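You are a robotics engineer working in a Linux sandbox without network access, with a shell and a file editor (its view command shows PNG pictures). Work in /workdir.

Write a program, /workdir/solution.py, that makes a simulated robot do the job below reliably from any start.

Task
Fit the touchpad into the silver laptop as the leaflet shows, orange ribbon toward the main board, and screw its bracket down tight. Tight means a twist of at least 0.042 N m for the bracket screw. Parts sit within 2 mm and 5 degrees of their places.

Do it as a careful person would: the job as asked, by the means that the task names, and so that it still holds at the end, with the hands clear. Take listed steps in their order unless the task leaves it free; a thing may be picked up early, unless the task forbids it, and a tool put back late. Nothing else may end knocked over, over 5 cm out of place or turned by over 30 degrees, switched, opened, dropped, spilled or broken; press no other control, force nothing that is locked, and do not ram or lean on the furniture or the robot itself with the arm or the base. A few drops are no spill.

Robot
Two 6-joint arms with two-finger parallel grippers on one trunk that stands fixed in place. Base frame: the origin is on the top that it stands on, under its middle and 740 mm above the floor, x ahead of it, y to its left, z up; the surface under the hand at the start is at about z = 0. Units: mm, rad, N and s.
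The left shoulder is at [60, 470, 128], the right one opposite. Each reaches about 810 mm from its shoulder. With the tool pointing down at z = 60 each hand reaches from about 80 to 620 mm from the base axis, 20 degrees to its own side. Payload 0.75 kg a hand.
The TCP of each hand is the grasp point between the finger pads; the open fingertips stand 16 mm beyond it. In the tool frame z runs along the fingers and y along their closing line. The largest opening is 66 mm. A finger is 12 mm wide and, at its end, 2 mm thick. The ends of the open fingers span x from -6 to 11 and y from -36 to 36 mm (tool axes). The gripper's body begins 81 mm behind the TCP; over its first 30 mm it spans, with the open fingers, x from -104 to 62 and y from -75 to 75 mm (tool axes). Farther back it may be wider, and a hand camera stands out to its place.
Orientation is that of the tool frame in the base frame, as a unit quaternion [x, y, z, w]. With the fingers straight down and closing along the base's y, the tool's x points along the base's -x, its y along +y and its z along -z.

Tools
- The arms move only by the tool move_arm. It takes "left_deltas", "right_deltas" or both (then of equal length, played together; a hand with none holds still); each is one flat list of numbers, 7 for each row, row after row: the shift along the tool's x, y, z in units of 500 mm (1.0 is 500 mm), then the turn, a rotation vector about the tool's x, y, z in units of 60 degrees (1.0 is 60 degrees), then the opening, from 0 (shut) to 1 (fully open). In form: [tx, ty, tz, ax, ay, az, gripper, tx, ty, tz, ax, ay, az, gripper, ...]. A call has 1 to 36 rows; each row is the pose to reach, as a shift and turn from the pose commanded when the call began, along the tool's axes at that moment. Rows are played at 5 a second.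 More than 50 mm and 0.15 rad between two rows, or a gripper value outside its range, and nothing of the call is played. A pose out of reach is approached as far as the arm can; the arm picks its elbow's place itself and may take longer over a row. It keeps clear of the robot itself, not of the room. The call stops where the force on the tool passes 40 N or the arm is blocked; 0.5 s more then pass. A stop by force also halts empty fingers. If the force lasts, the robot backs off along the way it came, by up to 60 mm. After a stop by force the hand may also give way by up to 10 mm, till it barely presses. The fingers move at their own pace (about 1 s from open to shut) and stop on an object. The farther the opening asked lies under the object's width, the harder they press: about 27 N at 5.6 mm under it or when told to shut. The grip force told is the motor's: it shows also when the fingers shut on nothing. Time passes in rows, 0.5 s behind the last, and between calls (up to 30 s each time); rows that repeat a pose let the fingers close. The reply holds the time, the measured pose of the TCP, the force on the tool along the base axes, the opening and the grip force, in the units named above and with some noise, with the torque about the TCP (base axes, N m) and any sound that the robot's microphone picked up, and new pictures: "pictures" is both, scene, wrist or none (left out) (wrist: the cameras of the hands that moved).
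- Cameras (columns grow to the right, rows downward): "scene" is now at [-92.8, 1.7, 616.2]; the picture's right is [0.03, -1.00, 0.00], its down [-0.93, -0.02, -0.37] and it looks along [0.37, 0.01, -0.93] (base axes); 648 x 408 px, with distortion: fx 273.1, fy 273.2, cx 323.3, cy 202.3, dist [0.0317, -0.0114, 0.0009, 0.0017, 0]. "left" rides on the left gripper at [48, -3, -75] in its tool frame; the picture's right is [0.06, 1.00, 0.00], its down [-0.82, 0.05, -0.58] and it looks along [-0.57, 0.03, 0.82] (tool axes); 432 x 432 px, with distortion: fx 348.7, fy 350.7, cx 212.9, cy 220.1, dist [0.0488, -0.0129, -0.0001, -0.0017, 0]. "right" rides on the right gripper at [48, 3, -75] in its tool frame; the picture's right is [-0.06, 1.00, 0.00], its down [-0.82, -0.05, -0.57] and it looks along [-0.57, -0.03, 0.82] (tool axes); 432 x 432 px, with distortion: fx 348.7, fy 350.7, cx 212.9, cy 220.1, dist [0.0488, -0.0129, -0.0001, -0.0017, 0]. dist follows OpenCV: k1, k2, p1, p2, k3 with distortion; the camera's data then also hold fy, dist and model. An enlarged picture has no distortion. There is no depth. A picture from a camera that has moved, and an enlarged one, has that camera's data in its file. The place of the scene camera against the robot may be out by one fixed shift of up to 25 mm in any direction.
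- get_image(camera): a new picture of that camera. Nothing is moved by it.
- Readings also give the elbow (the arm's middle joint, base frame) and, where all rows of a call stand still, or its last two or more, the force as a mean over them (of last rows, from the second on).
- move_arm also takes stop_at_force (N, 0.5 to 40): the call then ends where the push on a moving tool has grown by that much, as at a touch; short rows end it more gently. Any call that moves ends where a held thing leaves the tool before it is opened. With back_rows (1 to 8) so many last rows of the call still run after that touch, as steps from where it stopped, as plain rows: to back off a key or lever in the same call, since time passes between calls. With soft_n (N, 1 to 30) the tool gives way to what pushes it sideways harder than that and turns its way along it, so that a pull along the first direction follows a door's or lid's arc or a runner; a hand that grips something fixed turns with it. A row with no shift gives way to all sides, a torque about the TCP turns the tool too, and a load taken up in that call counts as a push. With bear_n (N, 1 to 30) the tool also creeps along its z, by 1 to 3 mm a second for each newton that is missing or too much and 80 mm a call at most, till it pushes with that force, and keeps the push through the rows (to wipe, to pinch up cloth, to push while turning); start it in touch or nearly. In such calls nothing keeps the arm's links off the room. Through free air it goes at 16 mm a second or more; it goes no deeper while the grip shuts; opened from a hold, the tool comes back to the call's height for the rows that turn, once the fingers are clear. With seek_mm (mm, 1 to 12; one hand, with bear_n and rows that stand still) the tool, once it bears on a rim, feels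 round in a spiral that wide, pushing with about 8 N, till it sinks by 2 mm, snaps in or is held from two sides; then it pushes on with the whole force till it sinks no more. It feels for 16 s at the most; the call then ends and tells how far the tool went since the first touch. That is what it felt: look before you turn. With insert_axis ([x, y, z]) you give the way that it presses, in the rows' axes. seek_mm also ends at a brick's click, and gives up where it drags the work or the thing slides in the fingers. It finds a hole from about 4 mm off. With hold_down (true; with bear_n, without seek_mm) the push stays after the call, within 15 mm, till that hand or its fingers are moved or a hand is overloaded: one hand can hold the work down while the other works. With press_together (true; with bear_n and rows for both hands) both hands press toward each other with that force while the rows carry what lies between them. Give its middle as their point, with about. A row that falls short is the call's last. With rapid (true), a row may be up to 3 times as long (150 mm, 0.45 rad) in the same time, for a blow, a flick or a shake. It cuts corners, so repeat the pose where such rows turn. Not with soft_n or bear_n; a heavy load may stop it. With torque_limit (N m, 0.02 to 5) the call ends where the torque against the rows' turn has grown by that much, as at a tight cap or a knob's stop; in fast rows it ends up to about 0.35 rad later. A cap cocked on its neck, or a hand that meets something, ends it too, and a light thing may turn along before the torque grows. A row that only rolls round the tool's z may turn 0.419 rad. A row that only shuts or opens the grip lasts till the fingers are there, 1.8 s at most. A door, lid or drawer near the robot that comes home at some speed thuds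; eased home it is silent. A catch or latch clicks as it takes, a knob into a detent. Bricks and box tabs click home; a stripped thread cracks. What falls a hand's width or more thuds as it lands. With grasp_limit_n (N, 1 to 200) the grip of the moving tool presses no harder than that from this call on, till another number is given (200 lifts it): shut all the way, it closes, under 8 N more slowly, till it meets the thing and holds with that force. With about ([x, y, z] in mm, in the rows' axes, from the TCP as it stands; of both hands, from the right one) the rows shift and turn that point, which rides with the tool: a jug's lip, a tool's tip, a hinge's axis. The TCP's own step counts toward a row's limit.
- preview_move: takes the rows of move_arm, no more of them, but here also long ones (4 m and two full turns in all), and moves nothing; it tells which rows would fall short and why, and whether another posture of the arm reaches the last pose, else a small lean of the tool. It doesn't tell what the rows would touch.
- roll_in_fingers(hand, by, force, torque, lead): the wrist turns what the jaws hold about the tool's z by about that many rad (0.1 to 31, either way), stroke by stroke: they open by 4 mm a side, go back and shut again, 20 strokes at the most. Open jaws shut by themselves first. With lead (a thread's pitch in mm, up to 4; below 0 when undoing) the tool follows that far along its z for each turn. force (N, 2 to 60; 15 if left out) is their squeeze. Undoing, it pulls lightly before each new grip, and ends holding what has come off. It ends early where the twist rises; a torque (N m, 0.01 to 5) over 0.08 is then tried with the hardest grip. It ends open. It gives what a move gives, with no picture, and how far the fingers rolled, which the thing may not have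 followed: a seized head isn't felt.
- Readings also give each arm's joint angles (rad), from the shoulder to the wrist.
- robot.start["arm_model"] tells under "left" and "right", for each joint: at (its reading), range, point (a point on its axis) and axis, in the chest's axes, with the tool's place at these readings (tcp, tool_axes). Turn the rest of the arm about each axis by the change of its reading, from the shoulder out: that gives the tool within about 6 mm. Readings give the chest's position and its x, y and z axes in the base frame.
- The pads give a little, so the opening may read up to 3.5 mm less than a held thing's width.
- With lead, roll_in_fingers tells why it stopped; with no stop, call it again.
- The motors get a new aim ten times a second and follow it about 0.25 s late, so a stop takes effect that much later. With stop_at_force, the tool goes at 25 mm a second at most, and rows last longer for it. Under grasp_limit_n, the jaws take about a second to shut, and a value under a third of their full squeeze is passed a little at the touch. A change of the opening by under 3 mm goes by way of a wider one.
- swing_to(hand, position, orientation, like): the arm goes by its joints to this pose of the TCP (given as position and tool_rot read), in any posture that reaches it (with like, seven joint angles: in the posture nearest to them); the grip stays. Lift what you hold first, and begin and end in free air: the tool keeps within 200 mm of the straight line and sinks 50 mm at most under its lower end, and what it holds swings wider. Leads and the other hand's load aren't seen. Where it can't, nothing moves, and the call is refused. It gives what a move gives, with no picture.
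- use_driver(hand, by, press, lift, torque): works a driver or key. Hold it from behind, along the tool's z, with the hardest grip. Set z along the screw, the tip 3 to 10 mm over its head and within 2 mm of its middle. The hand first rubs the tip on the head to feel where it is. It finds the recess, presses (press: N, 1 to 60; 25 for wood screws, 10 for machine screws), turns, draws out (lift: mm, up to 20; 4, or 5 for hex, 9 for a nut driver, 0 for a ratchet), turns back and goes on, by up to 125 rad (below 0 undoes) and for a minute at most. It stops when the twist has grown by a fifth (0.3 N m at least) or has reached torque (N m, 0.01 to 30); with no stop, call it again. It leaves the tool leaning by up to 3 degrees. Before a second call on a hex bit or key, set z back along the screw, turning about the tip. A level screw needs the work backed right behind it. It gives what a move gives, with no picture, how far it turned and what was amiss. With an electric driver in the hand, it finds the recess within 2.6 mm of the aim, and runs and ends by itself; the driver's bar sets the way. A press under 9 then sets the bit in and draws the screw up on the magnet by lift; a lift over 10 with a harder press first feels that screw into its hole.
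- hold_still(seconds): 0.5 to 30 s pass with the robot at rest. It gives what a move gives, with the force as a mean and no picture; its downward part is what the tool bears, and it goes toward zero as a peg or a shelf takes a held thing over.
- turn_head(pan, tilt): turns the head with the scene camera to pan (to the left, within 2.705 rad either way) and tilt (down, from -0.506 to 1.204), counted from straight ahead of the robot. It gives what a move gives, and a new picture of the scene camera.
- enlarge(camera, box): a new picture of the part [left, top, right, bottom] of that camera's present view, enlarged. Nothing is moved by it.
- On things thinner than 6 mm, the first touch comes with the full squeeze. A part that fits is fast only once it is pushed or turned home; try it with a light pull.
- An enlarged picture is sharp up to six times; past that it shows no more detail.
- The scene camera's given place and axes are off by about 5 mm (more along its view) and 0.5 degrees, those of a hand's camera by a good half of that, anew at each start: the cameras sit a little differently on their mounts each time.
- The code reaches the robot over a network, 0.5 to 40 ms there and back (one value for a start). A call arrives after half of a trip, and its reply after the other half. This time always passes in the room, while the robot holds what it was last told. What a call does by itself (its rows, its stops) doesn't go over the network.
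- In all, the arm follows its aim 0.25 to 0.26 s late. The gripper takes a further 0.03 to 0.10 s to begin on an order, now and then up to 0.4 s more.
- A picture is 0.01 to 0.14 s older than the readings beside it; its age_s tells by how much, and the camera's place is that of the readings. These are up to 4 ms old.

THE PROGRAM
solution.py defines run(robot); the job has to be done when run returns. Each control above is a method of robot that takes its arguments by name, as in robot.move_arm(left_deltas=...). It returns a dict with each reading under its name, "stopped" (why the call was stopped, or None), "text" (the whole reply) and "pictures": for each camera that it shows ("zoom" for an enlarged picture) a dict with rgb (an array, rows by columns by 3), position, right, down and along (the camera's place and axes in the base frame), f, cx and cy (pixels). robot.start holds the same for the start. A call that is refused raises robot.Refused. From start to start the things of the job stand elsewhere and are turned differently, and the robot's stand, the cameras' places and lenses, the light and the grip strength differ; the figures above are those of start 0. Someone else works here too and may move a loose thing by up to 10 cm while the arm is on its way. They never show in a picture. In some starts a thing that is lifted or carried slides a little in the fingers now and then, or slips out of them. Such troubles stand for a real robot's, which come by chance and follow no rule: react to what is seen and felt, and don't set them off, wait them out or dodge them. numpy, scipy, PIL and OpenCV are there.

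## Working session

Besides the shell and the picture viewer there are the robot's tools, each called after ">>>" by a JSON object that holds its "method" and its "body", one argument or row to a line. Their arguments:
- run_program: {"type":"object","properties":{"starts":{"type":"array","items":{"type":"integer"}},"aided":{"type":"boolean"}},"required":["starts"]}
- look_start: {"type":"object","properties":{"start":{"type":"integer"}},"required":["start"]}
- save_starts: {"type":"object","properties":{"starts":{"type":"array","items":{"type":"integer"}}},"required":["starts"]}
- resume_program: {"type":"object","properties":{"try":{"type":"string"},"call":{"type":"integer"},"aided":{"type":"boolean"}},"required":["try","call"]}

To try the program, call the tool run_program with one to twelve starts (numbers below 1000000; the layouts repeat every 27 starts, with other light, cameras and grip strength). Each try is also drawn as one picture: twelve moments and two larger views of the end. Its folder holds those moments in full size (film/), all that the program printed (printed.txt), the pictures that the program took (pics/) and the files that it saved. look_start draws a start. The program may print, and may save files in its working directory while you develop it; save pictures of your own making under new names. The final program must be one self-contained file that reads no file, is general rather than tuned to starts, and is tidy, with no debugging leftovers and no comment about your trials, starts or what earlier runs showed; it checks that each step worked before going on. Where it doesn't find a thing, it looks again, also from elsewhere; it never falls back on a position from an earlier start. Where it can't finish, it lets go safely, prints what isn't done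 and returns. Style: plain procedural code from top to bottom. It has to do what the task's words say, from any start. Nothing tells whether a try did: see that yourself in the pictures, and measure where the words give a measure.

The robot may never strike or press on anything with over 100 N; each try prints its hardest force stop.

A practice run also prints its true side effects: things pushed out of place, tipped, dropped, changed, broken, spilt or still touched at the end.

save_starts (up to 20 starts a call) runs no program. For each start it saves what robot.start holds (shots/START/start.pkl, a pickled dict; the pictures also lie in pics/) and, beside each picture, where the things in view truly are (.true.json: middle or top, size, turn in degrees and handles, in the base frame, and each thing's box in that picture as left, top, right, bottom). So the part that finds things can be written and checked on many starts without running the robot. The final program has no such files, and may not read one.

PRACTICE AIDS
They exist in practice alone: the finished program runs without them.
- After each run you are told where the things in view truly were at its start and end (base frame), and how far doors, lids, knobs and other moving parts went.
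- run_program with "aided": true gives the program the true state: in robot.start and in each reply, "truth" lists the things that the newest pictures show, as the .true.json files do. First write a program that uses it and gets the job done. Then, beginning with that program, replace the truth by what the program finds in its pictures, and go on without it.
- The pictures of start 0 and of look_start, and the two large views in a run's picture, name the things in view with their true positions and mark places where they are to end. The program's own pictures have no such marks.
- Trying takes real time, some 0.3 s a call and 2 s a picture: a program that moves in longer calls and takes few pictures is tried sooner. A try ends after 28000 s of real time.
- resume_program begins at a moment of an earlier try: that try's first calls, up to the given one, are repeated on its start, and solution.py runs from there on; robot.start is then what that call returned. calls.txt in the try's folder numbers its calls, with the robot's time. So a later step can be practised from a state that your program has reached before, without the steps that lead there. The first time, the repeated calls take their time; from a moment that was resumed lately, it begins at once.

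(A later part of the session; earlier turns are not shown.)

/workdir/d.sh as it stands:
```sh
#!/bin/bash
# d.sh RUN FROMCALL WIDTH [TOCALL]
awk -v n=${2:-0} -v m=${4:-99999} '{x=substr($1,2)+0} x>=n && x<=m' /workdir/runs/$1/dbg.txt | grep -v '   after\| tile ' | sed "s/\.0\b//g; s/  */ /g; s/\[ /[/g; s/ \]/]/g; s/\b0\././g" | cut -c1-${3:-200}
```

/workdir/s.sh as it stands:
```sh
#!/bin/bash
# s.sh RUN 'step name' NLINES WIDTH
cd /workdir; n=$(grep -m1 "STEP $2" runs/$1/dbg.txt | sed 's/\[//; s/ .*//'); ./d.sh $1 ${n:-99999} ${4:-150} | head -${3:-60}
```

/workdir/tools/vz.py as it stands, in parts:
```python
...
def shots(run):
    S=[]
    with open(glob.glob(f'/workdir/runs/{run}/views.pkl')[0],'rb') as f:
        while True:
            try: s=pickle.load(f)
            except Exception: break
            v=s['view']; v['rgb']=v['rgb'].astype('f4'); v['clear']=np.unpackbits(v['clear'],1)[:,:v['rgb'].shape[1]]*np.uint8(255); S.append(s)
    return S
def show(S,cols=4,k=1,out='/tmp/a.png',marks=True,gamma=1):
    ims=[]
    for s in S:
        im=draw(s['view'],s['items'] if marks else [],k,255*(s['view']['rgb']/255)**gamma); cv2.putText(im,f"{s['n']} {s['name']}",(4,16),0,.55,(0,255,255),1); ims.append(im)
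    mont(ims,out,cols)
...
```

>>> {"method": "run_program", "body": {
  "starts": [0,1,2,3,4,5,6,7,8,9],
  "aided": true
}}

```text
start 0: the program ran to its end; ended at 235 s after 219 calls; force stops 0; side effects: tp screw is still touched; picture: runs/053_start0/film.png
truly, at the start (base frame, mm): green touchpad middle [277.0, 342.0, 14.0], turned -103.0 degrees; touchpad bracket middle [190.0, 367.0, 16.0], turned -108.0 degrees; leaflet middle [497.0, 49.0, 133.0], turned -97.0 degrees; small screwdriver middle [325.0, -286.0, 76.0], turned -85.0 degrees; silver laptop middle [208.0, 30.0, 10.0], turned -90.0 degrees; screwdriver stand middle [324.0, -285.0, 23.0], turned -85.0 degrees; parts board middle [234.0, 354.0, 6.0], turned -106.0 degrees; duct tape middle [530.0, -390.0, 24.0], turned -90.0 degrees; screw rack middle [14.0, -237.0, 7.0], turned -77.0 degrees; mug middle [520.0, 430.0, 48.0], turned 60.0 degrees
truly, at the end (base frame, mm): green touchpad middle [138.0, 27.0, 11.0], turned -90.0 degrees; touchpad bracket middle [138.0, 27.0, 18.0], turned -89.0 degrees; bracket screw middle [124.0, 85.0, 17.0], turned 116.0 degrees; bracket screw middle [126.0, 89.0, 34.0], turned 65.0 degrees; silver laptop middle [207.0, 28.0, 10.0], turned -89.0 degrees; parts board middle [234.0, 354.0, 6.0], turned -106.0 degrees; screw rack middle [14.0, -236.0, 7.0], turned -77.0 degrees; mug middle [520.0, 430.0, 48.0], turned 60.0 degrees; leaflet middle [497.0, 49.0, 133.0], turned -97.0 degrees; screwdriver stand middle [324.0, -285.0, 23.0], turned -85.0 degrees; small screwdriver middle [325.0, -286.0, 76.0], turned -85.0 degrees
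Stopped, because the screw was not seen in the fingers. Not done: set screw 1, set screw 2, set screw 3, set screw 4, tighten screw 1, tighten screw 2, tighten screw 3, tighten screw 4, put the screwdriver back, take the hand clear.

start 1: the program ran to its end; ended at 365 s after 343 calls; force stops 0; side effects: tp screw is still touched; picture: runs/053_start1/film.png
truly, at the start (base frame, mm): green touchpad middle [228.0, 311.0, 14.0], turned -78.0 degrees; touchpad bracket middle [139.0, 297.0, 16.0], turned -83.0 degrees; small screwdriver middle [297.0, -269.0, 76.0], turned -91.0 degrees; leaflet middle [455.0, -83.0, 133.0], turned -92.0 degrees; silver laptop middle [208.0, 30.0, 10.0], turned -90.0 degrees; screwdriver stand middle [296.0, -268.0, 23.0], turned -91.0 degrees; screw rack middle [165.0, -234.0, 7.0], turned -96.0 degrees; parts board middle [184.0, 304.0, 6.0], turned -81.0 degrees; mug middle [520.0, 430.0, 48.0], turned 60.0 degrees; duct tape middle [530.0, -390.0, 24.0], turned -90.0 degrees
truly, at the end (base frame, mm): green touchpad middle [139.0, 26.0, 11.0], turned -89.0 degrees; touchpad bracket middle [138.0, 26.0, 18.0], turned -89.0 degrees; bracket screw middle [154.0, 88.0, 30.0], turned 80.0 degrees; silver laptop middle [207.0, 27.0, 10.0], turned -89.0 degrees; parts board middle [180.0, 304.0, 6.0], turned -81.0 degrees; screw rack middle [166.0, -231.0, 7.0], turned -97.0 degrees; leaflet middle [455.0, -83.0, 133.0], turned -92.0 degrees; mug middle [520.0, 430.0, 48.0], turned 60.0 degrees; small screwdriver middle [297.0, -269.0, 76.0], turned -91.0 degrees
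Stopped, because the bracket's hole was not seen. Not done: set screw 3, set screw 4, tighten screw 1, tighten screw 2, tighten screw 3, tighten screw 4, put the screwdriver back, take the hand clear.

start 2: the program ran to its end; ended at 310 s after 276 calls; force stops 0; side effects: tp screw is still touched; picture: runs/053_start2/film.png
truly, at the start (base frame, mm): green touchpad middle [273.0, 309.0, 14.0], turned -106.0 degrees; touchpad bracket middle [188.0, 338.0, 16.0], turned -111.0 degrees; small screwdriver middle [281.0, -270.0, 76.0], turned -116.0 degrees; leaflet middle [471.0, -24.0, 133.0], turned -97.0 degrees; silver laptop middle [208.0, 30.0, 10.0], turned -90.0 degrees; screwdriver stand middle [281.0, -269.0, 23.0], turned -116.0 degrees; parts board middle [231.0, 323.0, 6.0], turned -109.0 degrees; screw rack middle [44.0, -226.0, 7.0], turned -99.0 degrees; duct tape middle [530.0, -390.0, 24.0], turned -90.0 degrees; mug middle [520.0, 430.0, 48.0], turned 60.0 degrees
truly, at the end (base frame, mm): green touchpad middle [138.0, 27.0, 11.0], turned -90.0 degrees; touchpad bracket middle [138.0, 27.0, 18.0], turned -90.0 degrees; bracket screw middle [155.0, 89.0, 34.0], turned 47.0 degrees; silver laptop middle [208.0, 27.0, 10.0], turned -90.0 degrees; parts board middle [231.0, 323.0, 6.0], turned -109.0 degrees; leaflet middle [471.0, -24.0, 133.0], turned -97.0 degrees; screw rack middle [44.0, -226.0, 7.0], turned -99.0 degrees; mug middle [520.0, 430.0, 48.0], turned 60.0 degrees; small screwdriver middle [281.0, -270.0, 76.0], turned -116.0 degrees
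Stopped, because the bracket's hole was not seen. Not done: set screw 3, set screw 4, tighten screw 1, tighten screw 2, tighten screw 3, tighten screw 4, put the screwdriver back, take the hand clear.

start 3: the program ran to its end; ended at 409 s after 335 calls; force stops 0; side effects: tp screw is still touched; picture: runs/053_start3/film.png
truly, at the start (base frame, mm): green touchpad middle [266.0, 362.0, 14.0], turned -85.0 degrees; touchpad bracket middle [176.0, 359.0, 16.0], turned -90.0 degrees; small screwdriver middle [326.0, -292.0, 76.0], turned -93.0 degrees; screwdriver stand middle [326.0, -292.0, 23.0], turned -93.0 degrees; leaflet middle [496.0, -5.0, 133.0], turned -94.0 degrees; duct tape middle [530.0, -390.0, 24.0], turned -90.0 degrees; silver laptop middle [208.0, 30.0, 10.0], turned -90.0 degrees; blue drive carton middle [250.0, -560.0, 9.0], turned -95.0 degrees; screw rack middle [87.0, -260.0, 7.0], turned -62.0 degrees; parts board middle [221.0, 361.0, 6.0], turned -88.0 degrees; mug middle [520.0, 430.0, 48.0], turned 60.0 degrees; green memory carton middle [110.0, -570.0, 9.0], turned -86.0 degrees
truly, at the end (base frame, mm): green touchpad middle [138.0, 27.0, 11.0], turned -89.0 degrees; touchpad bracket middle [139.0, 27.0, 18.0], turned -89.0 degrees; bracket screw middle [153.0, -31.0, 17.0], turned 140.0 degrees; bracket screw middle [126.0, -26.0, 35.0], turned 104.0 degrees; silver laptop middle [207.0, 27.0, 10.0], turned -89.0 degrees; screw rack middle [88.0, -258.0, 7.0], turned -62.0 degrees; parts board middle [221.0, 361.0, 6.0], turned -88.0 degrees; small screwdriver middle [326.0, -292.0, 76.0], turned -93.0 degrees; mug middle [520.0, 430.0, 48.0], turned 60.0 degrees; leaflet middle [496.0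, -5.0, 133.0], turned -94.0 degrees
truly, parts that move: flat brown box left front ear turns from 90 (shut) to 0 (open) degrees: -0 at the start, -0 to -0 on the way, -0 at the end; flat brown box left side turns from 90 (shut) to 0 (open) degrees: 0 at the start, 0 to 0 on the way, 0 at the end; flat brown box left back ear turns from 90 (shut) to 0 (open) degrees: 0 at the start, 0 to 0 on the way, 0 at the end
Stopped, because the bracket's hole was not seen. Not done: set screw 4, tighten screw 1, tighten screw 2, tighten screw 3, tighten screw 4, put the screwdriver back, take the hand clear.

start 4: the program ran to its end; ended at 276 s after 263 calls; force stops 0; side effects: tp screw is still touched; picture: runs/053_start4/film.png
truly, at the start (base frame, mm): green touchpad middle [283.0, 310.0, 14.0], turned -96.0 degrees; touchpad bracket middle [194.0, 324.0, 16.0], turned -101.0 degrees; small screwdriver middle [214.0, -189.0, 76.0], turned -78.0 degrees; leaflet middle [457.0, -34.0, 133.0], turned -91.0 degrees; silver laptop middle [208.0, 30.0, 10.0], turned -90.0 degrees; screwdriver stand middle [213.0, -188.0, 23.0], turned -78.0 degrees; parts board middle [238.0, 317.0, 6.0], turned -99.0 degrees; screw rack middle [101.0, -243.0, 7.0], turned -65.0 degrees; mug middle [520.0, 430.0, 48.0], turned 60.0 degrees; duct tape middle [530.0, -390.0, 24.0], turned -90.0 degrees
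truly, at the end (base frame, mm): green touchpad middle [139.0, 29.0, 11.0], turned -90.0 degrees; touchpad bracket middle [139.0, 29.0, 18.0], turned -90.0 degrees; bracket screw middle [122.0, 90.0, 19.0], turned 126.0 degrees; bracket screw middle [126.0, 89.0, 37.0], turned 84.0 degrees; silver laptop middle [208.0, 29.0, 10.0], turned -90.0 degrees; parts board middle [238.0, 317.0, 6.0], turned -99.0 degrees; screwdriver stand middle [213.0, -188.0, 23.0], turned -78.0 degrees; screw rack middle [101.0, -244.0, 7.0], turned -65.0 degrees; leaflet middle [457.0, -34.0, 133.0], turned -91.0 degrees; mug middle [520.0, 430.0, 48.0], turned 60.0 degrees
Stopped, because the screw was not seen in the fingers. Not done: set screw 1, set screw 2, set screw 3, set screw 4, tighten screw 1, tighten screw 2, tighten screw 3, tighten screw 4, put the screwdriver back, take the hand clear.

start 5: the program ran to its end; ended at 322 s after 275 calls; force stops 0; side effects: tp screw is still touched; picture: runs/053_start5/film.png
truly, at the start (base frame, mm): green touchpad middle [308.0, 350.0, 14.0], turned -82.0 degrees; touchpad bracket middle [219.0, 341.0, 16.0], turned -87.0 degrees; small screwdriver middle [234.0, -257.0, 76.0], turned -95.0 degrees; leaflet middle [458.0, 21.0, 133.0], turned -94.0 degrees; silver laptop middle [208.0, 30.0, 10.0], turned -90.0 degrees; screwdriver stand middle [233.0, -257.0, 23.0], turned -95.0 degrees; duct tape middle [530.0, -390.0, 24.0], turned -90.0 degrees; parts board middle [263.0, 345.0, 6.0], turned -85.0 degrees; screw rack middle [56.0, -257.0, 7.0], turned -85.0 degrees; mug middle [520.0, 430.0, 48.0], turned 60.0 degrees; blue drive carton middle [250.0, -560.0, 9.0], turned -95.0 degrees
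truly, at the end (base frame, mm): green touchpad middle [138.0, 26.0, 11.0], turned -90.0 degrees; touchpad bracket middle [138.0, 26.0, 18.0], turned -89.0 degrees; bracket screw middle [153.0, 90.0, 32.0], turned 65.0 degrees; silver laptop middle [207.0, 27.0, 10.0], turned -89.0 degrees; parts board middle [263.0, 345.0, 6.0], turned -85.0 degrees; leaflet middle [458.0, 21.0, 133.0], turned -94.0 degrees; mug middle [520.0, 430.0, 48.0], turned 60.0 degrees; screwdriver stand middle [233.0, -257.0, 23.0], turned -95.0 degrees; screw rack middle [56.0, -256.0, 7.0], turned -85.0 degrees
truly, parts that move: flat brown box left front ear turns from 90 (shut) to 0 (open) degrees: -0 at the start, -0 to -0 on the way, -0 at the end; flat brown box left side turns from 90 (shut) to 0 (open) degrees: 0 at the start, 0 to 0 on the way, 0 at the end
Stopped, because the bracket's hole was not seen. Not done: set screw 3, set screw 4, tighten screw 1, tighten screw 2, tighten screw 3, tighten screw 4, put the screwdriver back, take the hand clear.

start 6: the program ran to its end; ended at 1243 s after 780 calls; force stops 0; side effects: none; picture: runs/053_start6/film.png
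truly, at the start (base frame, mm): green touchpad middle [129.0, 315.0, 14.0], turned -88.0 degrees; touchpad bracket middle [39.0, 317.0, 16.0], turned -93.0 degrees; small screwdriver middle [231.0, -271.0, 76.0], turned -111.0 degrees; leaflet middle [479.0, -70.0, 133.0], turned -91.0 degrees; silver laptop middle [208.0, 30.0, 10.0], turned -90.0 degrees; screwdriver stand middle [231.0, -270.0, 23.0], turned -111.0 degrees; duct tape middle [530.0, -390.0, 24.0], turned -90.0 degrees; parts board middle [84.0, 316.0, 6.0], turned -91.0 degrees; screw rack middle [39.0, -210.0, 7.0], turned -94.0 degrees; mug middle [520.0, 430.0, 48.0], turned 60.0 degrees; blue drive carton middle [250.0, -560.0, 9.0], turned -95.0 degrees
truly, at the end (base frame, mm): green touchpad middle [138.0, 25.0, 11.0], turned -89.0 degrees; touchpad bracket middle [138.0, 25.0, 18.0], turned -89.0 degrees; small screwdriver middle [231.0, -271.0, 76.0], turned -105.0 degrees; screwdriver stand middle [230.0, -270.0, 23.0], turned -111.0 degrees; parts board middle [84.0, 316.0, 6.0], turned -91.0 degrees; mug middle [520.0, 430.0, 48.0], turned 60.0 degrees; leaflet middle [479.0, -70.0, 133.0], turned -91.0 degrees; duct tape middle [530.0, -390.0, 24.0], turned -90.0 degrees; blue drive carton middle [250.0, -560.0, 9.0], turned -95.0 degrees; screw rack middle [39.0, -211.0, 7.0], turned -94.0 degrees; silver laptop middle [207.0, 26.0, 10.0], turned -89.0 degrees; green memory carton middle [110.0, -570.0, 9.0], turned -86.0 degrees
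truly, parts that move: flat brown box left front ear turns from 90 (shut) to 0 (open) degrees: -0 at the start, -0 to -0 on the way, -0 at the end; flat brown box left back ear turns from 90 (shut) to 0 (open) degrees: 0 at the start, 0 to 0 on the way, 0 at the end; flat brown box left side turns from 90 (shut) to 0 (open) degrees: 0 at the start, 0 to 0 on the way, 0 at the end; flat brown box left lid wing turns from 90 (shut) to 0 (open) degrees: 0 at the start, 0 to 0 on the way, 0 at the end
The touchpad and its bracket are in, and the four screws are tight.

start 7: the program ran to its end; ended at 1191 s after 783 calls; force stops 0; side effects: none; picture: runs/053_start7/film.png
truly, at the start (base frame, mm): green touchpad middle [253.0, 315.0, 14.0], turned -90.0 degrees; touchpad bracket middle [163.0, 320.0, 16.0], turned -95.0 degrees; leaflet middle [473.0, 48.0, 133.0], turned -89.0 degrees; small screwdriver middle [188.0, -292.0, 76.0], turned -87.0 degrees; silver laptop middle [208.0, 30.0, 10.0], turned -90.0 degrees; screwdriver stand middle [188.0, -291.0, 23.0], turned -87.0 degrees; parts board middle [208.0, 317.0, 6.0], turned -93.0 degrees; duct tape middle [530.0, -390.0, 24.0], turned -90.0 degrees; mug middle [520.0, 430.0, 48.0], turned 60.0 degrees; screw rack middle [14.0, -232.0, 7.0], turned -89.0 degrees; blue drive carton middle [250.0, -560.0, 9.0], turned -95.0 degrees
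truly, at the end (base frame, mm): green touchpad middle [138.0, 26.0, 11.0], turned -89.0 degrees; touchpad bracket middle [137.0, 26.0, 18.0], turned -89.0 degrees; small screwdriver middle [187.0, -291.0, 76.0], turned -83.0 degrees; screwdriver stand middle [187.0, -292.0, 23.0], turned -88.0 degrees; parts board middle [208.0, 317.0, 6.0], turned -93.0 degrees; mug middle [520.0, 430.0, 48.0], turned 60.0 degrees; duct tape middle [530.0, -390.0, 24.0], turned -90.0 degrees; leaflet middle [473.0, 48.0, 133.0], turned -89.0 degrees; blue drive carton middle [250.0, -560.0, 9.0], turned -95.0 degrees; screw rack middle [14.0, -230.0, 7.0], turned -89.0 degrees; silver laptop middle [207.0, 27.0, 10.0], turned -89.0 degrees; green memory carton middle [110.0, -570.0, 9.0], turned -86.0 degrees
truly, parts that move: flat brown box left front ear turns from 90 (shut) to 0 (open) degrees: -0 at the start, -0 to -0 on the way, -0 at the end; flat brown box left side turns from 90 (shut) to 0 (open) degrees: 0 at the start, 0 to 0 on the way, 0 at the end; flat brown box left back ear turns from 90 (shut) to 0 (open) degrees: 0 at the start, 0 to 0 on the way, 0 at the end; flat brown box left lid wing turns from 90 (shut) to 0 (open) degrees: 0 at the start, 0 to 0 on the way, 0 at the end
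The touchpad and its bracket are in, and the four screws are tight.

start 8: the program ran to its end; ended at 370 s after 310 calls; force stops 0; side effects: tp screw is still touched; picture: runs/053_start8/film.png
truly, at the start (base frame, mm): green touchpad middle [266.0, 309.0, 14.0], turned -95.0 degrees; touchpad bracket middle [177.0, 321.0, 16.0], turned -100.0 degrees; small screwdriver middle [308.0, -276.0, 76.0], turned -83.0 degrees; leaflet middle [491.0, -6.0, 133.0], turned -96.0 degrees; screwdriver stand middle [307.0, -276.0, 23.0], turned -83.0 degrees; silver laptop middle [208.0, 30.0, 10.0], turned -90.0 degrees; screw rack middle [146.0, -264.0, 7.0], turned -51.0 degrees; duct tape middle [530.0, -390.0, 24.0], turned -90.0 degrees; parts board middle [222.0, 315.0, 6.0], turned -98.0 degrees; blue drive carton middle [250.0, -560.0, 9.0], turned -95.0 degrees; mug middle [520.0, 430.0, 48.0], turned 60.0 degrees
truly, at the end (base frame, mm): green touchpad middle [137.0, 26.0, 11.0], turned -89.0 degrees; touchpad bracket middle [138.0, 25.0, 18.0], turned -89.0 degrees; bracket screw middle [152.0, -32.0, 17.0], turned 164.0 degrees; bracket screw middle [126.0, -27.0, 35.0], turned 135.0 degrees; silver laptop middle [207.0, 26.0, 10.0], turned -89.0 degrees; screw rack middle [146.0, -264.0, 7.0], turned -51.0 degrees; parts board middle [222.0, 315.0, 6.0], turned -98.0 degrees; small screwdriver middle [308.0, -276.0, 76.0], turned -83.0 degrees; mug middle [520.0, 430.0, 48.0], turned 60.0 degrees; leaflet middle [491.0, -6.0, 133.0], turned -96.0 degrees
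truly, parts that move: flat brown box left lid wing turns from 90 (shut) to 0 (open) degrees: 0 at the start, 0 to 0 on the way, 0 at the end
Stopped, because the bracket's hole was not seen. Not done: set screw 4, tighten screw 1, tighten screw 2, tighten screw 3, tighten screw 4, put the screwdriver back, take the hand clear.

start 9: the program ran to its end; ended at 175 s after 188 calls; force stops 0; side effects: tp screw is still touched; picture: runs/053_start9/film.png
truly, at the start (base frame, mm): green touchpad middle [321.0, 299.0, 14.0], turned -97.0 degrees; touchpad bracket middle [232.0, 314.0, 16.0], turned -102.0 degrees; small screwdriver middle [329.0, -265.0, 76.0], turned -128.0 degrees; screwdriver stand middle [329.0, -264.0, 23.0], turned -128.0 degrees; duct tape middle [530.0, -390.0, 24.0], turned -90.0 degrees; leaflet middle [522.0, 4.0, 133.0], turned -89.0 degrees; silver laptop middle [208.0, 30.0, 10.0], turned -90.0 degrees; parts board middle [276.0, 306.0, 6.0], turned -100.0 degrees; screw rack middle [135.0, -255.0, 7.0], turned -71.0 degrees; blue drive carton middle [250.0, -560.0, 9.0], turned -95.0 degrees; mug middle [520.0, 430.0, 48.0], turned 60.0 degrees; green memory carton middle [110.0, -570.0, 9.0], turned -86.0 degrees
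truly, at the end (base frame, mm): green touchpad middle [139.0, 30.0, 11.0], turned -90.0 degrees; touchpad bracket middle [139.0, 30.0, 18.0], turned -90.0 degrees; bracket screw middle [124.0, 89.0, 34.0], turned 94.0 degrees; silver laptop middle [208.0, 30.0, 10.0], turned -90.0 degrees; parts board middle [276.0, 306.0, 6.0], turned -100.0 degrees; mug middle [520.0, 430.0, 48.0], turned 60.0 degrees; screw rack middle [135.0, -255.0, 7.0], turned -71.0 degrees; leaflet middle [522.0, 4.0, 133.0], turned -89.0 degrees; screwdriver stand middle [329.0, -264.0, 23.0], turned -128.0 degrees; small screwdriver middle [329.0, -265.0, 76.0], turned -128.0 degrees
Stopped, because the screw was not seen in the fingers. Not done: set screw 1, set screw 2, set screw 3, set screw 4, tighten screw 1, tighten screw 2, tighten screw 3, tighten screw 4, put the screwdriver back, take the hand clear.
```

```bash
cd /workdir; for s in 0 1 2 3 4 5 6 7 8 9; do echo "== $s"; grep 'TROUBLE' runs/053_start$s/dbg.txt | cut -c1-120 | uniq -f2 -c; done; ./s.sh 053_start9 'set screw 1' 70 150
```

```text
== 0
      1 [178 183s] TROUBLE set screw 1 the screw does not stand in its hole
      3 [215 234s] TROUBLE set screw 1 the screw was not seen in the fingers
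== 1
      1 [51 44s] TROUBLE fit the touchpad the touchpad slipped out of the fingers
      1 [104 88s] TROUBLE fit the bracket the bracket slipped out of the fingers
      4 [337 362s] TROUBLE set screw 3 the bracket's hole was not seen
== 2
      4 [270 308s] TROUBLE set screw 3 the bracket's hole was not seen
== 3
      1 [152 155s] TROUBLE set screw 1 the screw was not seen in the fingers
      4 [329 407s] TROUBLE set screw 4 the bracket's hole was not seen
== 4
      1 [103 93s] TROUBLE fit the bracket the bracket does not lie flat in its place
      1 [215 213s] TROUBLE set screw 1 the screw does not stand in its hole
      3 [259 274s] TROUBLE set screw 1 the screw was not seen in the fingers
== 5
      1 [51 43s] TROUBLE fit the touchpad the touchpad slipped out of the fingers
      4 [269 319s] TROUBLE set screw 3 the bracket's hole was not seen
== 6
      1 [61 54s] TROUBLE fit the touchpad the touchpad does not lie flat in its place
      1 [351 443s] TROUBLE tighten screw 1 the right arm was stopped on its way
== 7
      1 [560 803s] TROUBLE tighten screw 2 the screw was not seen under the bit
== 8
      4 [304 367s] TROUBLE set screw 4 the bracket's hole was not seen
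== 9
      4 [182 173s] TROUBLE set screw 1 the screw was not seen in the fingers
[120 110s] locate laptop .63 .88 [-.06 .69 -.99 -.08 -.17 .06] @ [126.15 28.78 8.31]
[120 110s] STEP set screw 1 143
[122 111s] grasp screw rack [104. -206.15 14.35] -.02 0
[126 115s] locate screw rack .4 1 [4.3 -3.37 -.37 .05 .06 .31] @ [123.96 -257.06 8.63]
[129 117s] locate screw rack .23 .94 [.73 .44 -.73 -.05 .36 .32] @ [124.69 -256.62 7.89]
[129 117s] locate screw 1 .88 [.03 -.03 .01 -. -. .] @ [108.28 -211.26 16.82]
[130 120s] tap -4 [-1.42 -.52 4.51] 3 .12
[131 122s] tap 1 [-.61 -.68 .16] 3.2 .41
[132 124s] tap 1.44 [-.09 -.46 .03] 12.4 .43
[133 127s] tap -1.5 [.35 -.32 .61] 3.1 .46
[143 134s] pinch 5.6 [.12 .08 -1.04]
[162 150s] pinch 5.6 [.1 .37 .52]
[173 159s] pinch 5.6 [.22 -.17 .01]
[182 173s] locate screw 1 .52 [-.41 -.91 .01 -. -. .] @ [110.48 85.42 36.89]
[182 173s] TROUBLE set screw 1 the screw was not seen in the fingers
[184 174s] locate screw 1 .52 [-.41 -.9 .01 -. -. .] @ [110.48 85.43 36.89]
[184 174s] TROUBLE set screw 1 the screw was not seen in the fingers
[186 175s] locate screw 1 .44 [-.41 -.9 .01 -. -. .] @ [110.49 85.56 36.89]
[186 175s] TROUBLE set screw 1 the screw was not seen in the fingers
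[188 175s] locate screw 1 .52 [-.41 -.9 .01 -. -. .] @ [110.39 85.64 36.8]
[188 175s] TROUBLE set screw 1 the screw was not seen in the fingers
```

```bash
cd /workdir; cat tools/vz.py; cat tools/crop.py; python3 - <<'E'
from tools.vz import *
S=[]
for s in (0,4,9,1,2,3,5,8):
    S+=shots('053_start%d'%s)[-1:]
show(S,4,1,gamma=.7)
E
```

```text
from tools.lg import *
def dbg(*a): pass
def shot(*a,**k): pass
DEG=np.array([1,1,1,57.3,57.3,57.3]); TAG={}
for f in sorted(glob.glob('/workdir/src/[a-w]_*.py')): exec(compile(open(f).read(),f,'exec'))
def campose(p):
    T=np.eye(4); U,_,V=np.linalg.svd(np.c_[p['right'],p['down'],p['along']]); T[:3,:3]=U@V; T[:3,3]=p['position']; return T
def draw(view,items,k=2,raw=None):
    im=np.clip(view['rgb'][:,:,::-1] if raw is None else raw[:,:,::-1],0,255).astype('u1').copy()
    e=cv2.morphologyEx(view['clear'],cv2.MORPH_GRADIENT,np.ones((2,2),'u1'))>0; im[e]=(255,128,0)
    im=cv2.resize(im,None,fx=k,fy=k,interpolation=cv2.INTER_CUBIC)
    for o,T in items:
        _,px,n,d,s=lay_out(view,o,T)
        for p,ok,dd in zip(px,s,d):
            if abs(p).max()<5000: cv2.circle(im,tuple(int(v) for v in (((p+.5)*k-.5)*8).round()),8,((0,0,255) if dd<1 else (0,255,255)) if ok else (255,0,255),-1,cv2.LINE_AA,3)
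    return im
from scipy.optimize import least_squares
def bundle(views,Ts,build,par,free,rounds=3,span=3,slack=[30]*3+[.2]*3,priors=None,reach=0.5,minshare=.5):
    par=dict(par)
    for r in range(rounds):
        H=np.zeros((len(free),)*2); g=np.zeros(len(free)); allr=[]
        for i,v in enumerate(views):
            vs=v if isinstance(v,list) else [v]
            pr=None if priors is None else priors[i]
            Ts[i],sh,_=fit([(v,build(par,v)) for v in vs],Ts[i],slack,reach,pr)
            if sh<minshare: continue
            A=[np.zeros((6,len(free)))];B=[np.diag(2/np.array(slack))];R=[np.zeros(6) if pr is None else 2*gap(np.eye(4),inv(Ts[i])@pr)/slack]
            for v in vs:
                o=build(par,v); os_=[build({**par,k:par[k]+1e-4},v) for k in free]
                pts,px,n,d,s=lay_out(v,o,Ts[i])
                sc=v['f']/np.median(project(v,apply(Ts[i],pts))[1])
                off=find_edges(v,px,n,o[:,9:12],max(span,span*sc/6)); ok=s&np.isfinite(off)&(d<2.5)
                sg=np.hypot(max(.35,.04*sc)*span/3,d)[ok]; res=off[ok]/sg; w=1/np.sqrt(1+(res/2)**2)/sg
                def dv(P,T): return ((project(v,apply(T,P))[0]-px)*n).sum(1)[ok]
                A.append(np.array([dv(pts+(q[:,:3]-o[:,:3] if len(q)==len(o) else 0),Ts[i])/1e-4 for q in os_]).T*w[:,None])
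                B.append(np.array([dv(pts,Ts[i]@pose(e[:3],e[3:]))/1e-5 for e in np.eye(6)*1e-5]).T*w[:,None]); R.append(off[ok]*w); allr.append(off[ok])
            A,B,R=np.vstack(A),np.vstack(B),np.concatenate(R)
            Q=np.linalg.qr(B)[0]; A-=Q@(Q.T@A); H+=A.T@A; g+=A.T@R
        H+=np.eye(len(free)); dlt=np.linalg.solve(H,g)
        for k,x in zip(free,dlt): par[k]+=x
    sd=np.sqrt(np.diag(np.linalg.inv(H)))
    print('mad px %.3f'%np.median(np.abs(np.concatenate(allr))),' '.join(f'{k}={par[k]:.2f}({s:.2f})' for k,s in zip(free,sd)))
    return par
def tool(s,h):
    return pose(s[h+'_position'],Rot.from_quat(s[h+'_tool_rot']).as_rotvec())
def fuse(ch,s,h):
    q=np.array(s[h+'_joint angles'])[JOINTS]; T,J=forward(ch,q); w=1/np.array([.06]*3+[.0008]*3)
    A=np.vstack([J*w[:,None],np.eye(6)/.0006]); return q+np.linalg.lstsq(A,np.r_[gap(T,tool(s,h))*w,np.zeros(6)],rcond=None)[0],J,q
def table(L,ch,h):
    D=[]
    for l in L:
        if h+'_position' not in l: continue
        q,J,qr=fuse(ch,l,h); C=np.eye(4);C[:3,3],C[:3,:3]=l['cmd'][h]; qc=backward(ch,C,q)
        D.append((np.full(6,l['t']),qc,q,J.T@np.r_[np.array(l[h+'_wrist_force'])/1000,l[h+'_moment']],qr))
    return np.array(D)

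def shots(run):
    S=[]
    with open(glob.glob(f'/workdir/runs/{run}/views.pkl')[0],'rb') as f:
        while True:
            try: s=pickle.load(f)
            except Exception: break
            v=s['view']; v['rgb']=v['rgb'].astype('f4'); v['clear']=np.unpackbits(v['clear'],1)[:,:v['rgb'].shape[1]]*np.uint8(255); S.append(s)
    return S
def show(S,cols=4,k=1,out='/tmp/a.png',marks=True,gamma=1):
    ims=[]
    for s in S:
        im=draw(s['view'],s['items'] if marks else [],k,255*(s['view']['rgb']/255)**gamma); cv2.putText(im,f"{s['n']} {s['name']}",(4,16),0,.55,(0,255,255),1); ims.append(im)
    mont(ims,out,cols)
import re
def notes(l):
    return [x for x in l.get('text','').split('\n') if not re.match(r'(t:|left_|right_|chest|head pan|left joints allow|right joints allow)',x) and x.strip()]
def trace(run,h,a,b,point=(0,0,0)):
    L=load(run)
    for i in range(a,min(b+1,len(L)-1)):
        l=L[i]
        if l['what']!='move_arm' or h+'_deltas' not in l['kw']: continue
        A=L[i+1]['arms'][h]; A0=l['arms'][h]; T=tip(A)
        print(l['n'],l['t'],len(l['kw'][h+'_deltas'])//7,np.round(apply(T,point),2),'tilt',np.round(T[:2,2]*57.3,2),'dq',np.round((A['angles']-A0['angles'])*1000,1),'lag',np.round((backward(A['chain'],A['aim'],A['angles'])-A['angles'])*1000,1)[:5],'m',np.round(A0['lag'][:4].ravel()*1000,1))
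from tools.vz import *
def crops(S,r=30,k=5,cols=5,out='/tmp/a.png',gamma=.6,idx=-1,marks=True):
    ims=[]
    for s in S:
        v=s['view']; c=project(v,s['items'][idx][1][:3,3])[0]
        im=draw(v,s['items'] if marks else [],k,255*(v['rgb']/255)**gamma)
        im=cv2.getRectSubPix(im,(2*r*k,2*r*k),tuple(float(x) for x in (c+.5)*k-.5)); cv2.putText(im,f"{s['n']} {s['name']}",(4,16),0,.55,(0,255,255),1); ims.append(im)
    mont(ims,out,cols)
```

View /tmp/a.png

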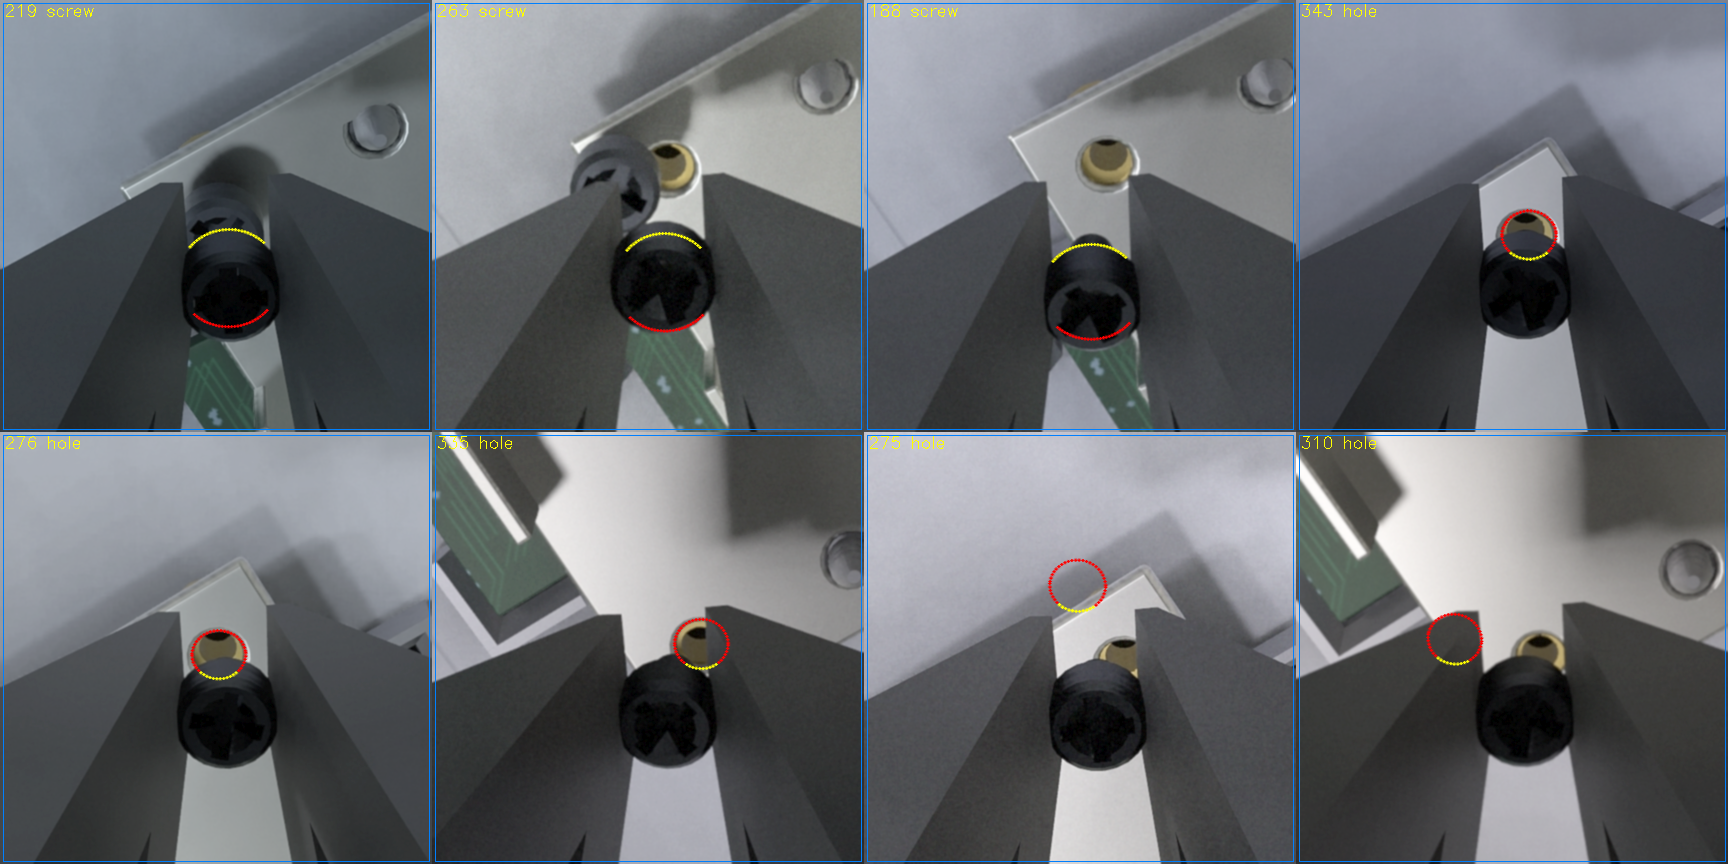

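```bash
cd /workdir; ./s.sh 053_start0 'set screw 1' 42 170; echo; ./s.sh 053_start4 'set screw 1' 50 170 | tail -32
```

```text
[125 111s] locate laptop .65 .91 [-.04 .42 -.87 .02 -.25 .06] @ [131.25 37.99 8.43]
[125 111s] STEP set screw 1 138
[127 113s] grasp screw rack [-3.88 -181.26 14.35] -.09 0
[130 116s] locate screw rack .37 1 [-1.25 -.28 -1.31 -.04 .01 -.03] @ [6.55 -230.47 7.69]
[133 119s] locate screw rack .2 .98 [.3 .77 -.17 -.22 -.09 -.03] @ [6.85 -229.7 7.52]
[133 119s] locate screw 1 .88 [.04 -.02 .01 -. . -.] @ [-4.32 -182.7 16.1]
[134 121s] tap -4 [1.22 -.18 5.22] 4.6 .34
[135 124s] tap -4 [1.11 .14 3.15] 4.5 .04
[136 126s] tap 1 [.19 -.55 -.37] 9.4 .22
[137 128s] tap 1.97 [-.55 1.04 -.33] 15.5 .36
[138 130s] tap 1.93 [.7 -.06 -.43] 12.6 .12
[139 133s] tap -1.5 [.2 .23 1.82] 3.2 .22
[141 135s] pinch 5.9 [-.58 -.68 .09]
[155 145s] pinch 5.9 [.05 -.52 -.06]
[165 161s] locate screw 1 .74 [.03 .05 -. -. -. .] @ [116.66 96.25 37.93]
[165 161s] held [2. . -3.48]
[165 161s] locate hole .77 .94 [-.11 -1.71 -. . . .] @ [116.89 93.8 14.6]
[166 163s] tap -4 [.44 .06 3.59] -1.4 .94
[167 166s] tap 1 [.13 .43 .38] -.7 .45
[168 168s] tap 1.22 [.5 -.07 .43] 0 .26
[169 170s] tap 1.9 [.18 -.27 -2.08] -.7 .33
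[172 179s] rolled [-.84 -2.37 -2.85] .99 [-1.1 -11. 3.1] 5.9 2.8
[178 183s] locate screw .79 .69 [-.87 -2.59 .01 . . .] @ [116.11 91.38 21.11]
[178 183s] STARTED True screw:[124, 85, 17] y116 t0 laptop:[207, 28, 10] y-89 t0
[178 183s] TROUBLE set screw 1 the screw does not stand in its hole
[182 192s] grasp screw rack [2.67 -212.06 12.78] -.1 0
[185 196s] locate screw rack .51 1 [-.28 -1.08 -. -.04 -.01 .07] @ [6.57 -230.78 7.52]
[188 198s] locate screw rack .18 .98 [.66 .74 -.19 -.07 .01 -.1] @ [7.23 -230.05 7.33]
[188 198s] locate screw 1 .88 [.05 -.01 .01 -. -. -.] @ [3.54 -214.34 16.03]
[189 201s] tap -4 [-.25 1.06 4.42] 3.8 .23
[190 203s] tap 1 [.94 -.17 -.23] 11.7 .34
[191 205s] tap 1.83 [.74 -.35 -.3] 17.2 .24
[192 208s] tap -1.5 [.38 -.62 1.94] 3.2 .29
[196 211s] pinch 5.9 [-1.27 -.11 -1.09]
[206 219s] pinch 5.9 [-.39 .35 -.33]
[215 234s] locate screw 1 .41 [-.33 -.7 . -. -. .] @ [118.81 95.22 37.31]
[215 234s] TROUBLE set screw 1 the screw was not seen in the fingers
[217 234s] locate screw 1 .37 [-.33 -.69 . -. -. .] @ [118.81 95.32 37.31]
[217 234s] TROUBLE set screw 1 the screw was not seen in the fingers
[219 235s] locate screw 1 .41 [-.33 -.69 . -. -. .] @ [118.81 95.42 37.32]
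[219 235s] TROUBLE set screw 1 the screw was not seen in the fingers

[175 164s] tap 1.86 [.2 -.32 -.21] 8.5 .37
[176 166s] tap -1.5 [-.16 1.49 2.2] 2.9 .47
[191 178s] pinch 5.7 [.42 -.04 -.05]
[202 194s] locate screw 1 .74 [-.1 -.18 . . . -.] @ [137.93 95.04 38.56]
[202 194s] held [1.36 . -3.41]
[202 194s] locate hole .75 .81 [-.56 -.97 -. . -. .] @ [137.73 92.26 14.6]
[203 196s] tap -4 [-.26 -1.52 3.61] 1.4 .57
[204 199s] tap 1 [.14 .4 .02] 1.4 .36
[205 201s] tap 1.58 [.14 .36 -.02] 1.1 .32
[206 204s] tap 1.9 [-.37 -1.05 -3.15] -1.1 .33
[209 209s] rolled [-2.11 1.65 -2.33] .18 [.9 8.4 4.5] 5.7 2.79
[215 213s] locate screw .82 .86 [-2.46 1.68 -. -. . .] @ [135.26 93.93 21.09]
[215 213s] STARTED True screw:[122, 90, 19] y126 t0 laptop:[208, 29, 10] y-90 t0
[215 213s] TROUBLE set screw 1 the screw does not stand in its hole
[219 222s] grasp screw rack [108.07 -221.99 14.43] .06 0
[224 228s] locate screw rack .52 .98 [-.24 -.22 .11 -.06 -.09 -.15] @ [114.38 -238.69 9.16]
[227 230s] locate screw rack .27 .94 [.08 .04 .27 -.01 .2 .02] @ [114.45 -238.66 9.42]
[227 230s] locate screw 1 .85 [-.07 -.03 .01 -. -. .] @ [107.53 -224.13 18.26]
[228 233s] tap -4 [-.34 .77 4.33] 3.7 .33
[229 235s] tap 1 [-.11 .24 .93] 3.3 .15
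[230 237s] tap .67 [.74 1.31 .03] 3.3 .17
[231 240s] tap 1.57 [-.32 -1.12 -.47] 5.8 .15
[232 242s] tap 2.07 [-.93 -.12 -.57] 13.4 .16
[233 244s] tap -1.5 [.57 .85 2.91] 4.3 .26
[243 252s] pinch 5.7 [.49 .99 .3]
[249 257s] pinch 5.7 [-.2 .1 -.03]
[259 274s] locate screw 1 .59 [-.22 -.43 . . -. .] @ [138.22 92.78 38.33]
[259 274s] TROUBLE set screw 1 the screw was not seen in the fingers
[261 275s] locate screw 1 .52 [-.21 -.42 . . . .] @ [138.23 92.89 38.33]
[261 275s] TROUBLE set screw 1 the screw was not seen in the fingers
[263 276s] locate screw 1 .59 [-.22 -.42 . . . .] @ [138.22 92.87 38.33]
[263 276s] TROUBLE set screw 1 the screw was not seen in the fingers
```

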